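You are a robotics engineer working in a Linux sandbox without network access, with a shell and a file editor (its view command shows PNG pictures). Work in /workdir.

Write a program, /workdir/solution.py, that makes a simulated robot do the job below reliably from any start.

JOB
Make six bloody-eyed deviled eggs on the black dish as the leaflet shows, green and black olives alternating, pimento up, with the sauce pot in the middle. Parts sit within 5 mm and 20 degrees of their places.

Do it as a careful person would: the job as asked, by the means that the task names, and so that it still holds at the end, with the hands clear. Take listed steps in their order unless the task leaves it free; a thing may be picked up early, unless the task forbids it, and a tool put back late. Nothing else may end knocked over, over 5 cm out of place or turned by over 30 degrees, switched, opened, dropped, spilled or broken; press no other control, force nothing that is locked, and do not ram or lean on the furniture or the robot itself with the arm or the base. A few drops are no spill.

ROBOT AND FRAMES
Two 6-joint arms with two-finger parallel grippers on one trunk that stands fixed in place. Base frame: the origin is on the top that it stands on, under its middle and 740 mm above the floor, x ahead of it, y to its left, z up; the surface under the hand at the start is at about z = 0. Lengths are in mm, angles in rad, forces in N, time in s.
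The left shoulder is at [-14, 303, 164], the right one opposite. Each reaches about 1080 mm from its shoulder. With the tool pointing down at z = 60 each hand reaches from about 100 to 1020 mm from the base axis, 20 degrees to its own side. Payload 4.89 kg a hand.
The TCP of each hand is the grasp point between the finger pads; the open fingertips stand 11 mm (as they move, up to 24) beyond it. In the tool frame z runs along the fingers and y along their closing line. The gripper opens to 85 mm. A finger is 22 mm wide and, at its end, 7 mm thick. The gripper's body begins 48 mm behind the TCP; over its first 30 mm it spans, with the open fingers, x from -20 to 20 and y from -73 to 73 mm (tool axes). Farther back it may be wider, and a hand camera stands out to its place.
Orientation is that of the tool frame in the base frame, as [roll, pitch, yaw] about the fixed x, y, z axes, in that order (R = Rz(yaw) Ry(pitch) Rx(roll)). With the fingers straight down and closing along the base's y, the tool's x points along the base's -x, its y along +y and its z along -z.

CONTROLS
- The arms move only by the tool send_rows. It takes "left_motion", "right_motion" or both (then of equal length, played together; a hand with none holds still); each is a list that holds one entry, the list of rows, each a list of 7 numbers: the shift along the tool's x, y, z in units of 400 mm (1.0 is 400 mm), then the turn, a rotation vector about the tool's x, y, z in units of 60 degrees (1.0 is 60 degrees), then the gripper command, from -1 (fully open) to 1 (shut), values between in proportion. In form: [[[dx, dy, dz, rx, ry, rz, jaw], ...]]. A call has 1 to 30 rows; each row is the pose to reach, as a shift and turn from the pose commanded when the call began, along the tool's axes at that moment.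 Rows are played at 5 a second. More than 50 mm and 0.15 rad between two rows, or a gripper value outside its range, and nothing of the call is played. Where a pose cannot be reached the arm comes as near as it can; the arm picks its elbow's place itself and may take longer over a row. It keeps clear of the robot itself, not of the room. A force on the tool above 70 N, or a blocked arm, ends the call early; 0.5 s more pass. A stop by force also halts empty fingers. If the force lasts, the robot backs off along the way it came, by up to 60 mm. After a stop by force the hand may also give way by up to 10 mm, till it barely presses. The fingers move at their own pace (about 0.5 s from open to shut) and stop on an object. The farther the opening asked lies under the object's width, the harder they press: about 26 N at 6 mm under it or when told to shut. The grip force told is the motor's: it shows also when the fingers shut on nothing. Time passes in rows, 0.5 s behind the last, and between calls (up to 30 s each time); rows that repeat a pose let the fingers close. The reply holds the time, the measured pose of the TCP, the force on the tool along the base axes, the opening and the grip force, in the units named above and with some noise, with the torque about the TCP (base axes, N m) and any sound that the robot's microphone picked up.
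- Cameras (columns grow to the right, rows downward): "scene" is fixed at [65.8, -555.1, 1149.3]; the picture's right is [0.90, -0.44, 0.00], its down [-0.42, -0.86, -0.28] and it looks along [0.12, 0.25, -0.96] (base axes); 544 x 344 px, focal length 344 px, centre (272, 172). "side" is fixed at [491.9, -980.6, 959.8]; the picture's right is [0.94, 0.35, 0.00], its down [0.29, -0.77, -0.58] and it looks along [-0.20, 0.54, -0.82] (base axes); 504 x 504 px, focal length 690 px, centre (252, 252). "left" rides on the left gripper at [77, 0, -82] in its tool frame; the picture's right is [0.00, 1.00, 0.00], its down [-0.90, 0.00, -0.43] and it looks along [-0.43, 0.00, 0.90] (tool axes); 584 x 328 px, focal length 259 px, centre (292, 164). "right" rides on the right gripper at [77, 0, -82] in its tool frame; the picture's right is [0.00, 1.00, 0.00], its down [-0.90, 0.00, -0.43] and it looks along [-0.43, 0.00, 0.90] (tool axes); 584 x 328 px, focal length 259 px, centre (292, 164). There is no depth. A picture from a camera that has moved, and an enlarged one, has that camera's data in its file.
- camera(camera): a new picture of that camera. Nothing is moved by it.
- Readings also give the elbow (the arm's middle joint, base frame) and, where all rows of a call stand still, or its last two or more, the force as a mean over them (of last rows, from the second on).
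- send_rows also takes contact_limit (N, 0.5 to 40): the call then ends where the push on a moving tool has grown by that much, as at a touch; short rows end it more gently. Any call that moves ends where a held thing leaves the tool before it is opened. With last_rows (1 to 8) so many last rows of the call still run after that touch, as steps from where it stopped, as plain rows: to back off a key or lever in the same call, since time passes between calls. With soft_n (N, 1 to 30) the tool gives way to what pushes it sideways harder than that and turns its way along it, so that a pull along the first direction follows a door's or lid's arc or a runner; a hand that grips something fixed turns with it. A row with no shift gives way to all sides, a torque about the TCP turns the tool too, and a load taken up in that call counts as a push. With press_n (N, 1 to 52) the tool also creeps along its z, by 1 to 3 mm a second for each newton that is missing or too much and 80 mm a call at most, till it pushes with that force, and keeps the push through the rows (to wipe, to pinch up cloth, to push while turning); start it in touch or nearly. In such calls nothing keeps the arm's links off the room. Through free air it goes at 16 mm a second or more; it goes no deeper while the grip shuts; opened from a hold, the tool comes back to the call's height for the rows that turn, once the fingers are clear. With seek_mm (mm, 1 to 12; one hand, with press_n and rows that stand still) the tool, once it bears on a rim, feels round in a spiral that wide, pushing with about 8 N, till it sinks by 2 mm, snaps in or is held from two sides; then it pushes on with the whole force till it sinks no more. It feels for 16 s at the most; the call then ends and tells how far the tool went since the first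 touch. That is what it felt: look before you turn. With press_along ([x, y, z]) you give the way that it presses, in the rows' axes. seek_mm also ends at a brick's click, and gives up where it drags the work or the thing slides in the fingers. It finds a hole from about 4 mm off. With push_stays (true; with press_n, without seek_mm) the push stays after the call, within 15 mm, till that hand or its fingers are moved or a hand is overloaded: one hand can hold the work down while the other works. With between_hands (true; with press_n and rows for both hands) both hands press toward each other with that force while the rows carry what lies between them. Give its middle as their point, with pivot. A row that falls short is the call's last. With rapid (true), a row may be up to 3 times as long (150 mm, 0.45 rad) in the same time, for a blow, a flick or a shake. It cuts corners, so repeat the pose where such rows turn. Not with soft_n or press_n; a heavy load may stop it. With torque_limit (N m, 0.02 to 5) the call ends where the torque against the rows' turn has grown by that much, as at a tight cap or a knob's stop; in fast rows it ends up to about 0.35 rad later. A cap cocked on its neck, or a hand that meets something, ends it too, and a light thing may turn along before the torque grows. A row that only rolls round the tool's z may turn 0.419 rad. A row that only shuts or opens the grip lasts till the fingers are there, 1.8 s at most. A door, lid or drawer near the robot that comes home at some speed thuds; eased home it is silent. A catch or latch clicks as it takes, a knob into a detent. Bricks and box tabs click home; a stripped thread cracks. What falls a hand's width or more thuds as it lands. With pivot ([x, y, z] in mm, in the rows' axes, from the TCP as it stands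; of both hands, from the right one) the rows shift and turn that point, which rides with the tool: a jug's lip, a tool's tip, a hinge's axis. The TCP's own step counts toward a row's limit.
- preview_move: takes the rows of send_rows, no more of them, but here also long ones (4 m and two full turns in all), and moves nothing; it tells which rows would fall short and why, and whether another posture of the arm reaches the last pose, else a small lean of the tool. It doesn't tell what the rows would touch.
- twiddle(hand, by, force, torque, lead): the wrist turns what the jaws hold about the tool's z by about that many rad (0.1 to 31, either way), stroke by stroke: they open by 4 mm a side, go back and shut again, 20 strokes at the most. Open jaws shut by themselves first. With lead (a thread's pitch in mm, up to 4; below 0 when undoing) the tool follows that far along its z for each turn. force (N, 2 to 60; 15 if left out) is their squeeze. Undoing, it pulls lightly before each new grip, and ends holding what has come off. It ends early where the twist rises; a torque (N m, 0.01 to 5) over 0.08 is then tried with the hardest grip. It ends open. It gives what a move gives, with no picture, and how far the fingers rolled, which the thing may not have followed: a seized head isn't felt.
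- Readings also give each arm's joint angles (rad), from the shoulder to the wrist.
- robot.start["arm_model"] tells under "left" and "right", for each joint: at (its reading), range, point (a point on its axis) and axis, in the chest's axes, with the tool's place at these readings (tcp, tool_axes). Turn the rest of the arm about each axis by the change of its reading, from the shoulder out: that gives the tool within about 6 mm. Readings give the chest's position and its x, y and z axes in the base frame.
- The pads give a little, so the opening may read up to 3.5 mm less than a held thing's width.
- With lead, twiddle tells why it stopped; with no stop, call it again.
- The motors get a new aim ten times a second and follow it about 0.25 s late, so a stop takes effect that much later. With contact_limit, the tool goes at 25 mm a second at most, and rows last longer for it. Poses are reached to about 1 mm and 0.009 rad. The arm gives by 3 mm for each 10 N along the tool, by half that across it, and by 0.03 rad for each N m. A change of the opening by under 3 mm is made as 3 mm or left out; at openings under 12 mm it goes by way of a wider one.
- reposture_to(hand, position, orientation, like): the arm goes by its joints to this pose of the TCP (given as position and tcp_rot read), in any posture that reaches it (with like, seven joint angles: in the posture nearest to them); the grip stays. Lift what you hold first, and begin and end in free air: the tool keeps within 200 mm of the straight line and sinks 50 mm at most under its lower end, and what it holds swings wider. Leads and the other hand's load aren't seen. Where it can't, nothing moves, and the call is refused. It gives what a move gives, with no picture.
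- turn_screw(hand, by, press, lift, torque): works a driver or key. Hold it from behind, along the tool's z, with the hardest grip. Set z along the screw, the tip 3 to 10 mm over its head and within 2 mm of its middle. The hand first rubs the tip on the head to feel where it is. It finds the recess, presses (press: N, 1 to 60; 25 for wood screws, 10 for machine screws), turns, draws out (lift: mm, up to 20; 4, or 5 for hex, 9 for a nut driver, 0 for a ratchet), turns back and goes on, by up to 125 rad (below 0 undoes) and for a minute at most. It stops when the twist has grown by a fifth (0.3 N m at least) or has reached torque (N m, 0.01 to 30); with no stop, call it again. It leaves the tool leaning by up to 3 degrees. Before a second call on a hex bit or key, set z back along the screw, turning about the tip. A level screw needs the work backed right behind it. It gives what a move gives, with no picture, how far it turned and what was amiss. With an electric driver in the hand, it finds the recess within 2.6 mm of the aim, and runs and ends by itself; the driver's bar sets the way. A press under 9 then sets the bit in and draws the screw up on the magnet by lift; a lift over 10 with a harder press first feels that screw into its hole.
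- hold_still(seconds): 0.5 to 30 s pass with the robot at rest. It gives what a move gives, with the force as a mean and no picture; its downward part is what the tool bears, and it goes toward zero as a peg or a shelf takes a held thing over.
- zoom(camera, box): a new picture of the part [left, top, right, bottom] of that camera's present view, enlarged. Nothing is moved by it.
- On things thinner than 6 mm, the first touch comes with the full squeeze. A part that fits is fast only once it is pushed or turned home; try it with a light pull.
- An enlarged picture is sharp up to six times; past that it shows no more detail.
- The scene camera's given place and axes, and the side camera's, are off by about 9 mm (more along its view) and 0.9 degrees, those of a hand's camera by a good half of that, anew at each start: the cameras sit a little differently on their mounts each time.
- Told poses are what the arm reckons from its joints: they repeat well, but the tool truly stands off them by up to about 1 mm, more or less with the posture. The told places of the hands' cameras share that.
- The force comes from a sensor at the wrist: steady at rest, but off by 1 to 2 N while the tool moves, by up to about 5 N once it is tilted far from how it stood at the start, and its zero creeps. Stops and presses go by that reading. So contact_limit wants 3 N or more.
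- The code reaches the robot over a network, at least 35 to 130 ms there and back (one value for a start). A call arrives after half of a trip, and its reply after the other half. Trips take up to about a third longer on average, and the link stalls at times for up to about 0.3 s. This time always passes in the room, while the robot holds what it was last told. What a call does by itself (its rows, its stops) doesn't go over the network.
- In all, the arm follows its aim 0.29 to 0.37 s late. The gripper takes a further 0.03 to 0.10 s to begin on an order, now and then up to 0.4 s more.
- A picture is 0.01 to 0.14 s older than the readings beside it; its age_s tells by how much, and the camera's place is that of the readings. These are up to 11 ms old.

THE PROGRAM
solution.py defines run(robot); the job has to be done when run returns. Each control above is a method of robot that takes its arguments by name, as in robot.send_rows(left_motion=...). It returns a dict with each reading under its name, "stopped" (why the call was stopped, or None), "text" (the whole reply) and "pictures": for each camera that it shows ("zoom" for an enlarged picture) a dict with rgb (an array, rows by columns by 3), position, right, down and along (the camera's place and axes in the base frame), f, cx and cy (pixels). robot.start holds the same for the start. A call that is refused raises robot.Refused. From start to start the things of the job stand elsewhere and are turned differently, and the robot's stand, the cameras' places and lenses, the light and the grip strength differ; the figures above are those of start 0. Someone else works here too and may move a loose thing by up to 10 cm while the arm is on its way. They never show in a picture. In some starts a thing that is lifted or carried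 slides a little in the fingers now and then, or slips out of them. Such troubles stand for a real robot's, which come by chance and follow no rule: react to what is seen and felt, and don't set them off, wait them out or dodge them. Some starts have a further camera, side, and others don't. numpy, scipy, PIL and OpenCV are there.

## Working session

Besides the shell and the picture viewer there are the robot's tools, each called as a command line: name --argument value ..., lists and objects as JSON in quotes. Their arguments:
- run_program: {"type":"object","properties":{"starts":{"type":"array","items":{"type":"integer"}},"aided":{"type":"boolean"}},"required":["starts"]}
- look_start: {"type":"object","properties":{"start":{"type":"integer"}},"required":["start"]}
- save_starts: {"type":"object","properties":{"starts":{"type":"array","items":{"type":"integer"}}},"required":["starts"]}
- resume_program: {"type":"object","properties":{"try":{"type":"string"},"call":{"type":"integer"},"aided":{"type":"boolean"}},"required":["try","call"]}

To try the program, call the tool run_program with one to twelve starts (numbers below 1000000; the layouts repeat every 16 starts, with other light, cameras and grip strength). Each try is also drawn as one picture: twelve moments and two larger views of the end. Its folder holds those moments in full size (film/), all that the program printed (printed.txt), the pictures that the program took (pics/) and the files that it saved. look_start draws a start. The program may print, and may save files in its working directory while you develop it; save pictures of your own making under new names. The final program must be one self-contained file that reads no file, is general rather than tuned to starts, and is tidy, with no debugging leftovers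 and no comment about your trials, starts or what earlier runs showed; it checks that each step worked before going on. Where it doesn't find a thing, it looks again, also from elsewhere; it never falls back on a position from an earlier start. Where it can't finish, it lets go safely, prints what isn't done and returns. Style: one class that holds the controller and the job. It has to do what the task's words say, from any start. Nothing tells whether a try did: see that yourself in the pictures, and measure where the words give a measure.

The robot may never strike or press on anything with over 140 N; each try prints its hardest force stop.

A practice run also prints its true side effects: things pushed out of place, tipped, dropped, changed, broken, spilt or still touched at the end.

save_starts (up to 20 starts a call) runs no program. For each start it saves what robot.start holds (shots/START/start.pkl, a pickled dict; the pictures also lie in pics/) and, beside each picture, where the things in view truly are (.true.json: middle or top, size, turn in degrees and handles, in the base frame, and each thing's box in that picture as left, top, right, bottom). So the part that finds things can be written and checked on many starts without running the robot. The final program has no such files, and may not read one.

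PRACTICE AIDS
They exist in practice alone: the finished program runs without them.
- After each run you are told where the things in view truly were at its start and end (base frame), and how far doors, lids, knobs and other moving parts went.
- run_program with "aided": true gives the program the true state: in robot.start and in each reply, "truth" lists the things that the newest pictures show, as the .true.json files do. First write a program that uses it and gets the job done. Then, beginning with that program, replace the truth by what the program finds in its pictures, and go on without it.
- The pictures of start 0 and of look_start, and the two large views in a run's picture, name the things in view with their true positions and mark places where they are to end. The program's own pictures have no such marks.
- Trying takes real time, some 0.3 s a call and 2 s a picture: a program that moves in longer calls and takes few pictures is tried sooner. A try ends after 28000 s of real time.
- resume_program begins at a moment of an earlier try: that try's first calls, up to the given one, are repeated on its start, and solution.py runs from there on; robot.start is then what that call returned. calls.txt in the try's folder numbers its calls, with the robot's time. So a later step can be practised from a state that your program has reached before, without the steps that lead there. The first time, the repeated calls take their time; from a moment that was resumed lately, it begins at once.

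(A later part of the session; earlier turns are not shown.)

View /workdir/view/a.png

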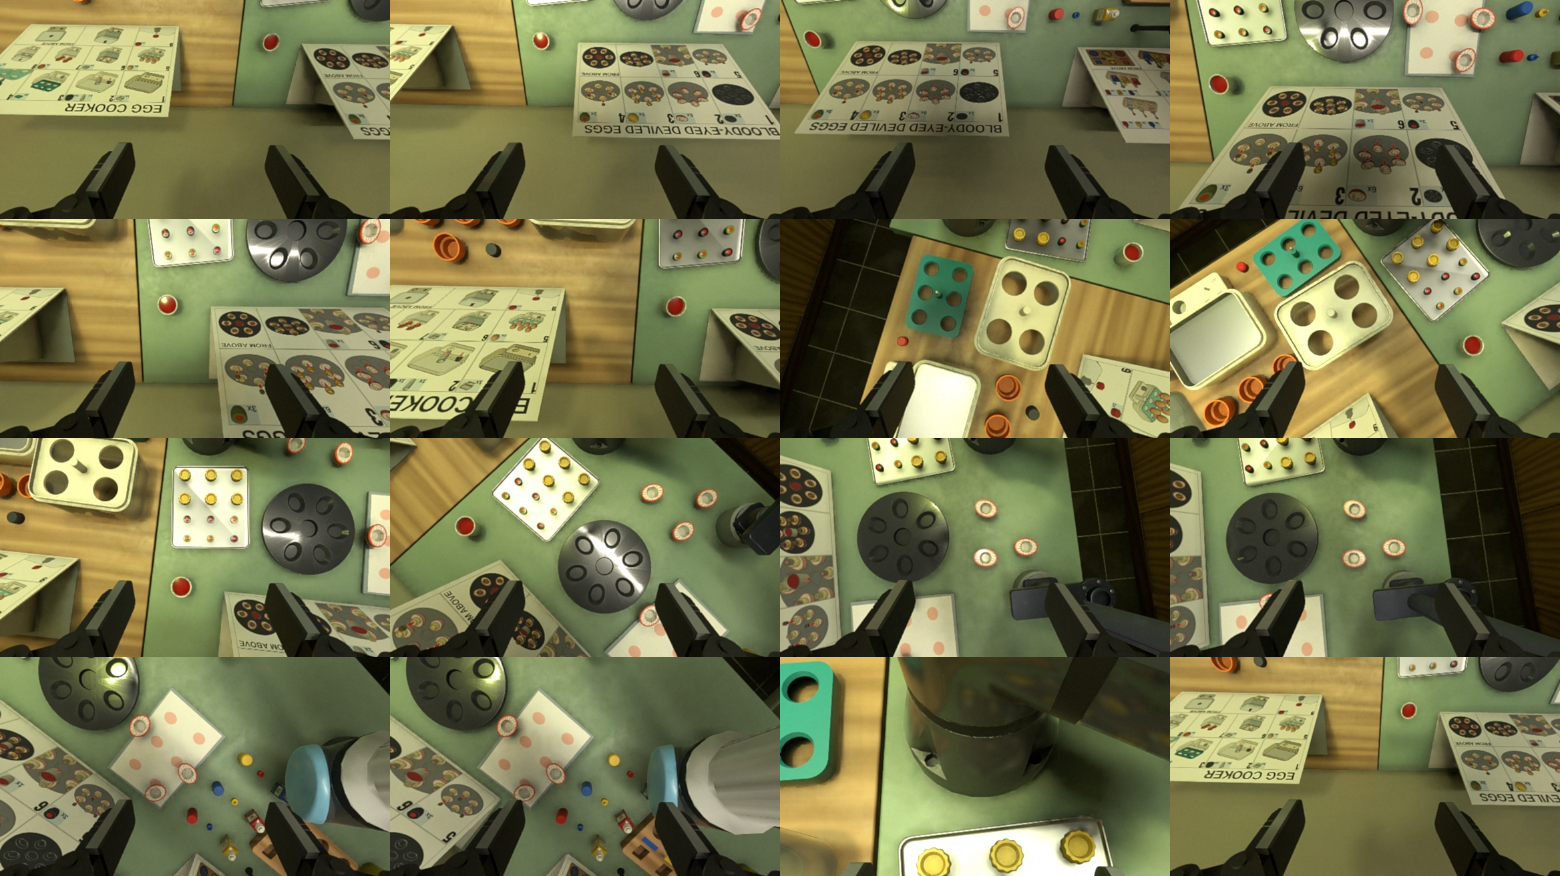

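```bash
cd /workdir && ls && cat build.sh && wc -l src/*.py && grep -n "def " src/*.py
```

```text
__pycache__
build.sh
cals.pkl
dev.py
ed1.py
ed2.py
ed3.py
ed4.py
ed5.py
ed6.py
ed7.py
ed8.py
explore_base.py
final_v1.py
final_v2.py
kin.py
lib.py
lint.py
log.txt
old_collect.py
pics
runs
sheet.py
shots
show.sh
solution.py
src
src_v1
src_v2
src_v3
src_v4
src_v5
start0
sub.py
t1.py
t2.py
t3.py
t_a.py
t_b.py
t_c.py
t_cal.py
t_col.py
t_d.py
t_disc.py
t_done.py
t_e.py
t_f1.py
t_f2.py
t_feas.py
t_feas2.py
t_fing.py
t_g1.py
t_g2.py
t_g3.py
t_g4.py
t_g5.py
t_g6.py
t_geo.py
t_h2.py
t_h3.py
t_h4.py
t_hold.py
t_model.py
t_p.py
t_pot.py
t_q.py
t_reg.py
t_self.py
t_self2.py
t_self3.py
t_self4.py
t_self5.py
t_self6.py
t_sheet.py
t_sift.py
t_spot.py
t_stereo.py
t_tilt.py
t_tint.py
t_tr.py
t_tr2.py
t_tr3.py
t_v.py
t_wall.py
t_x.py
ul.py
view
#!/bin/bash
cd /workdir
cat src/[a-e]_*.py > solution.py
[ "$1" = final ] || cat src/z_dev.py >> solution.py
[ -f "src/y_$1.py" ] && cat "src/y_$1.py" >> solution.py
python -m py_compile solution.py && wc -l solution.py
   93 src/a_head.py
  366 src/b_vision.py
  101 src/c_things.py
  238 src/d_arm.py
  767 src/e_job.py
   35 src/y_tip.py
   80 src/z_dev.py
 1680 total
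src/a_head.py:24:def pose(position=(0, 0, 0), rotation=None):
src/a_head.py:32:def shift(x=0.0, y=0.0, z=0.0):
src/a_head.py:36:def turn(x=0.0, y=0.0, z=0.0):
src/a_head.py:40:def twist(six):
src/a_head.py:45:def untwist(frame):
src/a_head.py:49:def inverse(frame):
src/a_head.py:53:def carry(frame, points):
src/a_head.py:57:def unit(vectors):
src/a_head.py:61:def heading(frame):
src/a_head.py:65:def slant(frame):
src/a_head.py:70:def has_fallen(frame):
src/a_head.py:74:def levelled(frame):
src/a_head.py:78:def gap(a, b):
src/a_head.py:83:def angle_between(a, b):
src/a_head.py:87:def downward(yaw, lean):
src/a_head.py:92:def ramp(value, zero_at, one_at):
src/b_vision.py:22:def make_view(picture, tool, hidden):
src/b_vision.py:32:def mount_view(view, mount):
src/b_vision.py:42:def lens(view):
src/b_vision.py:46:def project(view, points):
src/b_vision.py:51:def sample(image, pixels, border=cv2.BORDER_REPLICATE):
src/b_vision.py:57:def in_channel(logs, channel):
src/b_vision.py:62:def tone(view, channel, points):
src/b_vision.py:67:def visible(view, points):
src/b_vision.py:78:def ring(a, b, z, channel, sign=0, slopes=(-9, 9), count=48):
src/b_vision.py:85:def moved(outlines, frame):
src/b_vision.py:93:def silhouette(view, body, frame):
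src/b_vision.py:103:def facing(view, line, frame):
src/b_vision.py:118:def trace(view, line, frame, reach):
src/b_vision.py:147:def agreement(edges):
src/b_vision.py:154:def trace_all(views, outlines, frame, reach):
src/b_vision.py:159:def fit(views, outlines, start, slack, reaches=(4, 3, 2, 1.2, 1)):
src/b_vision.py:185:def best_fit(views, outlines, starts, slack, enough, best=(None, -1)):
src/b_vision.py:200:def oval(a, b, count=32):
src/b_vision.py:204:def contrast(view, pattern, frame):
src/b_vision.py:217:def plan_view(view, channel, corner, shape, cell):
src/b_vision.py:225:def spot(view, pattern, z, middle, reach):
src/b_vision.py:240:    def response(yaw):
src/b_vision.py:261:def sight(views, pattern, z, middle, reach):
src/b_vision.py:287:def singly(pairs):
src/b_vision.py:291:def stereo_points(first, second):
src/b_vision.py:320:def standing_points(pair):
src/b_vision.py:329:def columns(clouds):
src/b_vision.py:349:def solve_mount(sightings, places):
src/b_vision.py:354:    def misses(unknown):
src/c_things.py:5:def solid(profile, stretch=1.0):
src/c_things.py:56:def middle_of(kind, frame):
src/c_things.py:60:def spin_slack(kind, angle):
src/c_things.py:65:def nearest(views, point, count):
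src/c_things.py:71:def measure(views, kind, guess, enough):
src/c_things.py:93:def colour_of(views, kind, frame):
src/d_arm.py:26:def wrap(angle):
src/d_arm.py:30:def radius(frame):
src/d_arm.py:34:def bearing(point):
src/d_arm.py:38:def fingertip(opening):
src/d_arm.py:43:def is_empty(reading):
src/d_arm.py:47:def hand_boxes(opening):
src/d_arm.py:61:def corners(boxes):
src/d_arm.py:67:def distances(tool, boxes, points):
src/d_arm.py:74:def posture(tool):
src/d_arm.py:108:def spare(tool):
src/d_arm.py:113:def clearance(tool, boxes, obstacles, wall, working=False):
src/d_arm.py:135:def sweep(start, goal, step):
src/d_arm.py:137:    def polar(tool):
src/d_arm.py:153:def detours(start, goal):
src/d_arm.py:155:    def over(tool, z):
src/d_arm.py:158:    def in_the_open(tool, z):
src/d_arm.py:172:def ways(start, goal, room):
src/d_arm.py:174:    def beside(tool):
src/d_arm.py:184:def grips(kind):
src/d_arm.py:205:def between_pads(kind, hold):
src/d_arm.py:211:def needs_righting(part):
src/d_arm.py:216:def fallen_grips(kind, frame):
src/d_arm.py:233:def righting(part, opening):
src/e_job.py:22:def leaflet():
src/e_job.py:24:    def places(kind, colour, supports):
src/e_job.py:41:    def __init__(self, robot):
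src/e_job.py:64:    def tool(self, hand="right"):
src/e_job.py:68:    def parts(self):
src/e_job.py:71:    def missing(self, kind):
src/e_job.py:76:    def strike(self, part):
src/e_job.py:80:    def obstacles(self, *left_out):
src/e_job.py:88:    def boxes(self):
src/e_job.py:95:    def distrust(self, tool):
src/e_job.py:100:    def is_free(self, tool, obstacles):
src/e_job.py:103:    def sits(self, place, frame):
src/e_job.py:117:    def fail_at(self, tool, reason):
src/e_job.py:121:    def play(self, path, hand="right", **options):
src/e_job.py:133:    def follow(self, path):
src/e_job.py:139:    def move(self, goal, step=25):
src/e_job.py:142:    def rise(self, height, step=25):
src/e_job.py:151:    def lower(self, goal, step):
src/e_job.py:156:    def set_opening(self, opening):
src/e_job.py:160:    def route(self, goal):
src/e_job.py:166:        def lack(row):
src/e_job.py:184:    def travel(self, goal):
src/e_job.py:187:    def make_room(self):
src/e_job.py:202:    def picture(self, point=None, span=None, past_load=True):
src/e_job.py:219:    def aimed(self, point, distance, yaw, lean, side=0.0):
src/e_job.py:225:    def stereo_pair(self, tool, baseline, obstacles):
src/e_job.py:239:    def look_round(self, point, distance):
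src/e_job.py:262:    def survey(self):
src/e_job.py:282:    def map_obstacles(self, pairs, middle, reach):
src/e_job.py:291:    def clear_cloud(self, frame, reach, top):
src/e_job.py:295:    def note(self, part):
src/e_job.py:300:    def calibrate(self, views):
src/e_job.py:332:    def is_taken(self, kind, frame):
src/e_job.py:343:    def candidates(self, views, kind, patterns, middle, reach):
src/e_job.py:358:    def identify(self, views, kind, plain, middle, reach):
src/e_job.py:369:    def discover(self, views, middle, reach, anchor=None):
src/e_job.py:382:    def dish_outlines(self):
src/e_job.py:390:    def set_dish(self, frame):
src/e_job.py:396:    def find_dish(self, views, middle, reach):
src/e_job.py:412:    def track_dish(self, views):
src/e_job.py:421:    def take_stock(self):
src/e_job.py:432:    def search(self, frame):
src/e_job.py:439:    def examine(self, part):
src/e_job.py:451:    def verify(self, place):
src/e_job.py:458:    def book(self, place, part):
src/e_job.py:464:    def lose_sight(self, part, reason="is not where it was"):
src/e_job.py:470:    def lose_hold(self):
src/e_job.py:477:    def burden(self, tool, opening, obstacles):
src/e_job.py:489:    def best_setting(self, kind, seat, held_by, width, obstacles):
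src/e_job.py:495:    def best_grip(self, part, place):
src/e_job.py:511:    def plan_grip(self, part, place):
src/e_job.py:528:    def choose(self, place):
src/e_job.py:539:    def next_place(self):
src/e_job.py:547:    def before(self, tool):
src/e_job.py:558:    def pick(self, part, grip, views):
src/e_job.py:585:    def squeeze(self, part, width):
src/e_job.py:597:    def check_hold(self):
src/e_job.py:610:    def check_seat(self, place):
src/e_job.py:628:    def set_down(self, place):
src/e_job.py:647:    def stand_up(self):
src/e_job.py:666:    def put_down(self, tool):
src/e_job.py:671:    def sink(self, tool):
src/e_job.py:675:    def release(self):
src/e_job.py:683:    def confirm(self, place, part):
src/e_job.py:694:    def fill(self, place):
src/e_job.py:712:    def inspect(self):
src/e_job.py:722:    def recover(self):
src/e_job.py:734:    def withdraw(self):
src/e_job.py:742:    def make(self):
src/e_job.py:766:def run(robot):
src/y_tip.py:5:def _pick2(self, part, grip, views):
src/y_tip.py:25:def fallen_grips(kind, frame):
src/z_dev.py:7:def _log(*a): print("[%5.1f]" % (_ME[0].reading["time"] if _ME else 0), *a, file=_LOG, flush=True)
src/z_dev.py:8:def _p(T): return "(%.1f %.1f %.1f | yaw %.0f tilt %.1f)" % (*T[:3, 3], np.degrees(heading(T)), np.degrees(slant(T)))
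src/z_dev.py:9:def _t(T): return "(%.1f %.1f %.1f | yaw %.0f tilt %.0f)" % (*T[:3, 3], np.degrees(np.arctan2(-T[0, 1], T[1, 1])), 180 - np.degrees(slant(T)))
src/z_dev.py:10:def _truth(kind, T):
src/z_dev.py:16:def _wrap(name, after=None, before=None):
src/z_dev.py:19:    def outer(self, *a, **k):
src/z_dev.py:26:def fit(*a, **k):
src/z_dev.py:29:def measure(*a, **k):
src/z_dev.py:32:def solve_mount(s, p):
src/z_dev.py:35:def make_view(picture, tool, hidden):
src/z_dev.py:39:def print(*a, _print=print, **k):
src/z_dev.py:43:def _after_play(s, r, path, *a, **k):
src/z_dev.py:49:def _parts(s, *a, **k):
src/z_dev.py:61:def _before_hold(s): s._h = s.held.hold.copy()
src/z_dev.py:66:def best_fit(*a, **k):
src/z_dev.py:71:def measure(*a, **k):
src/z_dev.py:73:def run(robot):
```

```bash
cd /workdir && cat src/a_head.py src/b_vision.py
```

```text
"""Six bloody-eyed deviled eggs on the black dish, made with the right hand.

Lengths are in mm and angles in rad. A pose is a 4 x 4 matrix in the base frame. The frame of a
part lies in the middle of its top face, z up; that of an egg has x along its long axis.
"""
import contextlib
import functools
import itertools
from collections import namedtuple
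from types import SimpleNamespace

import cv2
import numpy as np
from scipy import ndimage
from scipy.optimize import least_squares
from scipy.spatial import cKDTree
from scipy.spatial.transform import Rotation

UP = np.array([0.0, 0.0, 1.0])


# ---------------------------------------------------------------------------- poses

def pose(position=(0, 0, 0), rotation=None):
    result = np.eye(4)
    result[:3, 3] = position
    if rotation is not None:
        result[:3, :3] = rotation
    return result


def shift(x=0.0, y=0.0, z=0.0):
    return pose((x, y, z))


def turn(x=0.0, y=0.0, z=0.0):
    return twist((0, 0, 0, x, y, z))


def twist(six):
    """The pose of a shift and a rotation vector."""
    return pose(six[:3], cv2.Rodrigues(np.array(six[3:], float))[0])


def untwist(frame):
    return np.r_[frame[:3, 3], Rotation.from_matrix(frame[:3, :3]).as_rotvec()]


def inverse(frame):
    return pose(-frame[:3, 3] @ frame[:3, :3], frame[:3, :3].T)


def carry(frame, points):
    return np.asarray(points, float) @ frame[:3, :3].T + frame[:3, 3]


def unit(vectors):
    return vectors / np.linalg.norm(vectors, axis=-1, keepdims=True)


def heading(frame):
    return np.arctan2(frame[1, 0], frame[0, 0])


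def slant(frame):
    """The angle between a frame's z and the vertical."""
    return np.arccos(np.clip(frame[2, 2], -1, 1))


def has_fallen(frame):
    return slant(frame) > 0.6


def levelled(frame):
    return pose(frame[:3, 3]) @ turn(z=heading(frame))


def gap(a, b):
    """The level distance between two poses."""
    return np.linalg.norm(a[:2, 3] - b[:2, 3])


def angle_between(a, b):
    return np.arccos(np.clip((np.sum(a[:3, :3] * b[:3, :3]) - 1) / 2, -1, 1))


def downward(yaw, lean):
    """A tool that points down. At yaw 0 its camera is on the -x side; a lean lifts that side."""
    return turn(z=yaw) @ turn(y=np.pi + lean)


def ramp(value, zero_at, one_at):
    return np.clip((value - zero_at) / (one_at - zero_at), 0, 1)


# ---------------------------------------------------------------------------- pictures

LOG_SCALE = 8192

# The channels in which things show, from the logarithms of red / green, of green / blue and of light.
CHANNELS = {
    "red": lambda red, yellow, light: red,
    "yellow": lambda red, yellow, light: yellow,
    "light": lambda red, yellow, light: light,
    "bright": lambda red, yellow, light: np.exp(light / 2) / 5,
    "ruddy": lambda red, yellow, light: np.expm1(red) * np.exp(light + (yellow - red) / 3) / 100,
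    "pink": lambda red, yellow, light: np.clip(red, -0.05, 0.6),
    "crimson": lambda red, yellow, light: np.clip(red - 0.6 * yellow, -0.1, 0.5),
    "amber": lambda red, yellow, light: np.clip(
        yellow + np.minimum(red, 0.1) - 2 * np.maximum(red - 0.25, 0), 0.2, 1),
    "dark": lambda red, yellow, light: 2 * np.clip(red, -0.2, 0) - light,
}


def make_view(picture, tool, hidden):
    """A hand camera's picture. hidden: convex bodies in the tool frame that block the sight."""
    told = pose(picture["position"], np.c_[picture["right"], picture["down"], picture["along"]])
    smooth = cv2.GaussianBlur(np.asarray(picture["rgb"], np.float32), (0, 0), 0.6)
    return SimpleNamespace(
        logs=(LOG_SCALE * np.log(smooth + 10)).astype(np.uint16), told=told, camera=told, tool=tool,
        hidden=hidden, free=None, f=picture["f"], size=smooth.shape[1::-1],
        centre=np.array([picture["cx"], picture["cy"]]) - 0.5)


def mount_view(view, mount):
    """Corrects the camera's place by its mounting error and marks the pixels that see the room."""
    view.camera = view.told @ mount
    view.free = np.full(view.size[::-1], 255, np.uint8)
    for body in view.hidden:
        outline = np.round(project(view, carry(view.tool, body))).astype(np.int32)
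        cv2.fillConvexPoly(view.free, cv2.convexHull(outline), 0)
    return view


def lens(view):
    return np.array([[view.f, 0, view.centre[0]], [0, view.f, view.centre[1]], [0, 0, 1]])


def project(view, points):
    local = carry(inverse(view.camera), points)
    return local[..., :2] / np.maximum(local[..., 2:], 1) * view.f + view.centre


def sample(image, pixels, border=cv2.BORDER_REPLICATE):
    flat = np.clip(pixels, -9999, 9999).astype(np.float32).reshape(len(pixels), -1, 2)
    values = cv2.remap(image, flat, None, cv2.INTER_LINEAR, borderMode=border)
    return values.reshape(pixels.shape[:-1] + image.shape[2:])


def in_channel(logs, channel):
    red, green, blue = np.moveaxis(logs.astype(np.float32) / LOG_SCALE, -1, 0)
    return CHANNELS[channel](red - green, green - blue, (red + green + blue) / 3)


def tone(view, channel, points):
    """A channel's values where the picture shows points."""
    return in_channel(sample(view.logs, project(view, points)), channel)


def visible(view, points):
    return sample(view.free, project(view, points), cv2.BORDER_CONSTANT) == 255


# An outline is an edge of a thing: its points, its outward normals, the colour channel that shows
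# it, the sign of the step outwards (0: either), and the slopes of the line of sight towards the
# normal between which it can be seen. Without normals it is the silhouette of a convex body, and its
# limit is the height down to which it stands free when upright.
Outline = namedtuple("Outline", "points normals channel sign limits")


def ring(a, b, z, channel, sign=0, slopes=(-9, 9), count=48):
    angles = np.linspace(0, 2 * np.pi, count, endpoint=False)
    cos, sin = np.cos(angles), np.sin(angles)
    return Outline(np.c_[a * cos, b * sin, np.full(count, z)],
                   unit(np.c_[b * cos, a * sin, np.zeros(count)]), channel, sign, slopes)


def moved(outlines, frame):
    return [line._replace(points=carry(frame, line.points), normals=line.normals @ frame[:3, :3].T)
            for line in outlines]


LEAST_STEP = {"light": 0.05, "bright": 0.05, "red": 0.08, "yellow": 0.1, "ruddy": 0.1}


def silhouette(view, body, frame):
    """Evenly spaced points round a convex body as a view shows it, and the edge's way at each."""
    pixels = project(view, carry(frame, body)).astype(np.float32)
    loop = cv2.convexHull(pixels, clockwise=True, returnPoints=False).ravel()
    loop = np.r_[loop, loop[0]]
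    arc = np.r_[0, np.cumsum(np.linalg.norm(np.diff(pixels[loop], axis=0), axis=1))]
    points = np.column_stack([np.interp(np.arange(64) * arc[-1] / 64, arc, axis) for axis in body[loop].T])
    return points, unit(np.roll(points, -1, axis=0) - np.roll(points, 1, axis=0) + 1e-9)


def facing(view, line, frame):
    """The points of an outline that a view has on an edge, and the edge's way at each of them."""
    if line.normals is not None:
        points, along = line.points, np.cross(UP, line.normals)
        back = carry(inverse(frame), view.camera[:3, 3]) - points
        slope = np.sum(back * line.normals, axis=1) / np.maximum(back[:, 2], 1e-6)
        seen = unit(back)[:, 2] > (0.5 if has_fallen(frame) else 0.15)
        seen &= (slope > line.limits[0]) & (slope < line.limits[1])
    else:
        points, along = silhouette(view, line.points, frame)
        seen = has_fallen(frame) | (points[:, 2] > line.limits)
    seen &= visible(view, carry(frame, points))
    return points[seen], along[seen] @ frame[:3, :3].T


def trace(view, line, frame, reach):
    """Seeks the picture's edge near each point of an outline that is in sight.

    Gives for each point: itself, the way across the edge, how far that way the edge lies, whether
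    there is one, and the size of a pixel there.
    """
    own, along = facing(view, line, frame)
    if not len(own):
        return np.zeros((0, 9))
    points = carry(frame, own)
    back = view.camera[:3, 3] - points
    across = unit(np.cross(along, back))
    pixel = max(np.mean(-back @ view.camera[:3, 2]) / view.f, 0.15)
    reach = max(reach, 1.5 * pixel)
    steps = np.arange(-int(reach / pixel) - 4, int(reach / pixel) + 5) * pixel
    comb = (points[:, None, None] + steps[:, None, None] * across[:, None, None]
            + np.array([-1.5, 0, 1.5])[:, None] * pixel * along[:, None, None])
    profile = tone(view, line.channel, comb).mean(axis=2)
    step = 3.5 * ndimage.gaussian_filter1d(profile, 1.1, axis=1, order=1, mode="nearest")
    step = line.sign * step if line.sign else np.abs(step)
    before, here, after = step[:, 2:-4], step[:, 3:-3], step[:, 4:-2]
    peak = (here >= before) & (here > after) & (here > LEAST_STEP[line.channel])
    merit = peak * np.sqrt(np.abs(here)) * np.exp(-(steps[3:-3] / reach) ** 2)
    best = np.arange(len(merit)), merit.argmax(axis=1)
    bend = np.maximum(2 * here[best] - before[best] - after[best], 1e-6)
    offset = steps[3:-3][best[1]] + pixel * np.clip((after - before)[best] / (2 * bend), -1, 1)
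    return np.c_[own, across, offset, peak[best], np.full(len(offset), pixel)]


def agreement(edges):
    """The share of traced points whose edge lies where the outline says."""
    if len(edges) < 12:
        return 0.0
    return np.mean((edges[:, 7] > 0) & (np.abs(edges[:, 6]) < 0.35 + 0.6 * edges[:, 8]))


def trace_all(views, outlines, frame, reach):
    edges = [trace(view, line, frame, reach) for view in views for line in outlines]
    return np.vstack(edges or [np.zeros((0, 9))])


def fit(views, outlines, start, slack, reaches=(4, 3, 2, 1.2, 1)):
    """Moves a thing from start till its outlines lie on the pictures' edges.

    slack: how far it may plausibly be off along and about its own axes.
    Gives the pose and the agreement there, which is nil if the fit has run away or nothing can lie so.
    """
    frame, stiffness = start, np.diag(1 / np.square(slack))
    for reach in reaches:
        edges = trace_all(views, outlines, frame, reach)
        edges = edges[edges[:, 7] > 0]
        points, across = edges[:, :3], edges[:, 3:6]
        goal = np.sum(carry(frame, points) * across, axis=1) + edges[:, 6]
        for tolerance in (reach, 0.6 * reach, 0.35 * reach, 0.25 * reach):
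            error = goal - np.sum(carry(frame, points) * across, axis=1)
            local = across @ frame[:3, :3]
            slopes = np.c_[local, np.cross(points, local)]
            weights = 2 / (1 + (error / np.maximum(tolerance, edges[:, 8])) ** 2) ** 2
            strain = untwist(inverse(frame) @ start)
            frame = frame @ twist(np.linalg.solve(
                slopes.T * weights @ slopes + stiffness,
                slopes.T @ (weights * error) + stiffness @ strain))
    if 1.7 < slant(frame) < 3.1 or np.linalg.norm((frame - start)[:3, 3]) > 6 + 2 * slack[0]:
        return start, 0.0
    return frame, agreement(trace_all(views, outlines, frame, 1.5))


def best_fit(views, outlines, starts, slack, enough, best=(None, -1)):
    """The best of the fits from several starts; it ends early at one that agrees well enough."""
    for start in starts:
        if best[1] > enough:
            break
        best = max(best, fit(views, outlines, start, slack, (6, 4, 3, 2, 1.2, 1)), key=lambda found: found[1])
    return best


# A pattern is a thing's colour seen from above: the channel, the half axes of ovals on which it is
# high and of those on which it is low, the least contrast between them, and the cell of the search.
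Pattern = namedtuple("Pattern", "channel high low least cell")


@functools.lru_cache(maxsize=None)
def oval(a, b, count=32):
    return ring(a, b, 0, None, count=count).points


def contrast(view, pattern, frame):
    """How well a pattern shows at a pose; None where most of it is out of sight."""
    levels = []
    for size in pattern.high + pattern.low:
        points = carry(frame, oval(*size))
        seen = visible(view, points)
        if seen.mean() < 0.55:
            return None
        values = tone(view, pattern.channel, points[seen])
        levels.append(np.percentile(values, 30 if size in pattern.high else 70))
    return min(levels[:len(pattern.high)]) - max(levels[len(pattern.high):])


def plan_view(view, channel, corner, shape, cell):
    """A channel laid out on a level grid that begins at corner, and which of its cells are seen."""
    grid = np.c_[(0, cell, 0), (cell, 0, 0), corner - view.camera[:3, 3]]
    warp = functools.partial(cv2.warpPerspective, M=lens(view) @ view.camera[:3, :3].T @ grid,
                             dsize=shape[::-1], flags=cv2.INTER_LINEAR | cv2.WARP_INVERSE_MAP)
    return warp(in_channel(view.logs, channel)), warp(view.free) == 255


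def spot(view, pattern, z, middle, reach):
    """The places within reach of middle where one picture shows a pattern: [(contrast, pose)]."""
    half = int(max(max(pattern.low)) / pattern.cell) + 2
    margin = reach + half * pattern.cell
    under = view.camera[:2, 3] + 0.5 * view.camera[:2, 2] * view.camera[2, 3]
    low = np.maximum(np.subtract(middle, margin), under - 1.4 * view.camera[2, 3])
    high = np.minimum(np.add(middle, margin), under + 1.4 * view.camera[2, 3])
    if np.any(high - low < 2 * half * pattern.cell):
        return []
    shape = tuple(((high - low) / pattern.cell).astype(int).tolist())
    image, seen = plan_view(view, pattern.channel, np.r_[low, z], shape, pattern.cell)
    if not seen.any():
        return []
    image[~seen] = np.median(image[seen])

    def response(yaw):
        kernel = np.zeros((2 * half + 1, 2 * half + 1), np.float32)
        for sizes, sign in ((pattern.high, 1), (pattern.low, -1)):
            for size in sizes:
                cells = np.round(carry(turn(z=yaw), oval(*size, 96))[:, :2] / pattern.cell)
                np.add.at(kernel, tuple(cells.astype(int).T + half), sign / 96 / len(sizes))
        return cv2.filter2D(image, -1, kernel, borderType=cv2.BORDER_REPLICATE)

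    is_round = all(a == b for a, b in pattern.high)
    yaws = np.arange(1 if is_round else 8) * np.pi / 8
    scores = np.array([response(yaw) for yaw in yaws])
    score = cv2.GaussianBlur(scores.max(axis=0), (0, 0), 0.8)
    peaks = score == cv2.dilate(score, np.ones((half, half), np.uint8))
    found = []
    for i, j in zip(*np.nonzero(peaks & (score > pattern.least))):
        frame = shift(*(low + pattern.cell * np.array([i, j])), z) @ turn(z=yaws[scores[:, i, j].argmax()])
        if np.linalg.norm(frame[:2, 3] - middle) < reach:
            found.append((contrast(view, pattern, frame) or 0, frame))
    return [(value, frame) for value, frame in found if value > pattern.least]


def sight(views, pattern, z, middle, reach):
    """The things that show a pattern in two or more pictures, best first: [(weight, pose)].

    Their height comes from where the lines of sight meet.
    """
    spots = [(value, k, frame) for k, view in enumerate(views)
             for value, frame in spot(view, pattern, z, middle, reach)]
    spots.sort(key=lambda entry: -entry[0])
    things = []
    while spots:
        first = spots[0][2]
        near = [gap(frame, first) < 10 + 2 * pattern.cell for _, _, frame in spots]
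        group = {k: (value, frame) for (value, k, frame), close in zip(spots[::-1], near[::-1]) if close}
        spots = [entry for entry, close in zip(spots, near) if not close]
        if len(group) < 2:
            continue
        normal, goal = 1e-3 * np.outer(UP, UP), 1e-3 * z * UP
        for k, (_, frame) in group.items():
            ray = unit(frame[:3, 3] - views[k].camera[:3, 3])
            normal = normal + np.eye(3) - np.outer(ray, ray)
            goal = goal + frame[:3, 3] - ray * (ray @ frame[:3, 3])
        things.append((sum(value for value, _ in group.values()),
                       pose(np.linalg.solve(normal, goal), first[:3, :3])))
    return sorted(things, key=lambda thing: -thing[0])


def singly(pairs):
    return [view for pair in pairs for view in pair]


def stereo_points(first, second):
    """The points that two pictures agree on; the second is taken to the right of the first."""
    baseline = second.camera[:3, 3] - first.camera[:3, 3]
    right = unit(baseline)
    down = unit(np.cross(first.camera[:3, 2], right))
    common = pose(first.camera[:3, 3], np.c_[right, down, np.cross(right, down)])
    size, most = first.size, 112
    images, free, slopes = [], [], []
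    for view in (first, second):
        warp = lens(first) @ common[:3, :3].T @ view.camera[:3, :3] @ np.linalg.inv(lens(view))
        image = cv2.convertScaleAbs(np.exp(view.logs.astype(np.float32) / LOG_SCALE) - 10)
        image = cv2.warpPerspective(image, warp, size, borderMode=cv2.BORDER_REPLICATE)
        images.append(cv2.copyMakeBorder(image, 0, 0, most, 0, cv2.BORDER_CONSTANT))
        free.append(cv2.warpPerspective(cv2.erode(view.free, np.ones((9, 9))), warp, size))
        grey = np.log(cv2.cvtColor(image, cv2.COLOR_RGB2GRAY).astype(np.float32) + 20)
        slopes.append(cv2.Sobel(grey, -1, 1, 0) / 8)
    matcher = cv2.StereoSGBM_create(0, most, 5, P1=600, P2=4000, disp12MaxDiff=1, uniquenessRatio=12,
                                    speckleWindowSize=60, speckleRange=1, mode=cv2.STEREO_SGBM_MODE_HH4)
    disparity = matcher.compute(*images)[:, most:] / 16
    v, u = np.indices(disparity.shape)
    partner = np.dstack([u - disparity, v])
    here, there = slopes[0], sample(slopes[1], partner)
    both, own, other = (cv2.blur(product, (7, 7)) for product in (here * there, here ** 2, there ** 2))
    good = (disparity > 8) & (np.abs(here) > 0.02) & (both > 0.8 * np.sqrt(np.abs(own * other)))
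    good &= (free[0] == 255) & (sample(free[1], partner) == 255) & (partner[..., 0] > 4)
    rays = np.c_[u[good], v[good], np.ones(good.sum())] @ np.linalg.inv(lens(first)).T
    return carry(common, rays * (first.f * np.linalg.norm(baseline) / disparity[good])[:, None])


def standing_points(pair):
    """The points of a stereo pair that surely lie above the table and the flat things on it."""
    points = stereo_points(*pair)
    first, second = (view.camera[:3, 3] for view in pair)
    blur = np.sum((points - first) ** 2, axis=1) / (pair[0].f * np.linalg.norm(second - first))
    points = points[(points[:, 2] > 13 + 0.5 * blur) & (points[:, 2] < 400)]
    return points[cKDTree(points).query_ball_point(points, 6, return_length=True) >= 4]


def columns(clouds):
    """Points that fill the room under what two of the clouds, or a wide patch of one, show."""
    trees = [cKDTree(cloud) for cloud in clouds]
    kept = [np.zeros((0, 3))]
    for cloud in filter(len, clouds):
        witnesses = sum(np.isfinite(tree.query(cloud, distance_upper_bound=8)[0]) for tree in trees)
        cells = tuple(((cloud - cloud.min(axis=0)) // 12).astype(int).T)
        filled = np.zeros(np.max(cells, axis=1) + 1, bool)
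        filled[cells] = True
        patches = ndimage.label(filled, np.ones((3, 3, 3)))[0]
        wide = np.bincount(patches.ravel())[patches[cells]] > 40
        kept.append(cloud[(witnesses > 1) | wide & (cloud[:, 2] > 45)])
    tops = {}
    for x, y, z in sorted(np.vstack(kept).tolist(), key=lambda point: point[2]):
        cell = 5 if z < 60 else 10
        tops[round(x / cell) * cell, round(y / cell) * cell] = z
    return np.reshape([(x, y, z) for (x, y), top in tops.items()
                       for z in np.arange(top, 0, -12 - top / 20)], (-1, 3))


def solve_mount(sightings, places):
    """The camera's mounting error that lets the lines of sight to each thing meet.

    sightings: (view, the thing's number, its pixel). Gives the mount and the typical miss in mm.
    """
    def misses(unknown):
        mount, points = twist(unknown[:6]), unknown[6:].reshape(-1, 3)
        result = []
        for view, number, pixel in sightings:
            local = carry(inverse(view.told @ mount), points[number])
            result.append(local[:2] - local[2] * (pixel - view.centre) / view.f)
        return np.concatenate(result)

    start = np.r_[np.zeros(6), np.ravel(places)]
    spread = np.r_[5, 5, 5, 0.01, 0.01, 0.01, np.full(len(start) - 6, 20)]
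    best = least_squares(lambda unknown: np.r_[misses(unknown) / 0.25, (unknown - start) / spread],
                         start, x_scale=spread, loss="cauchy", f_scale=2, max_nfev=40).x
    return twist(best[:6]), np.median(np.abs(misses(best)))
```

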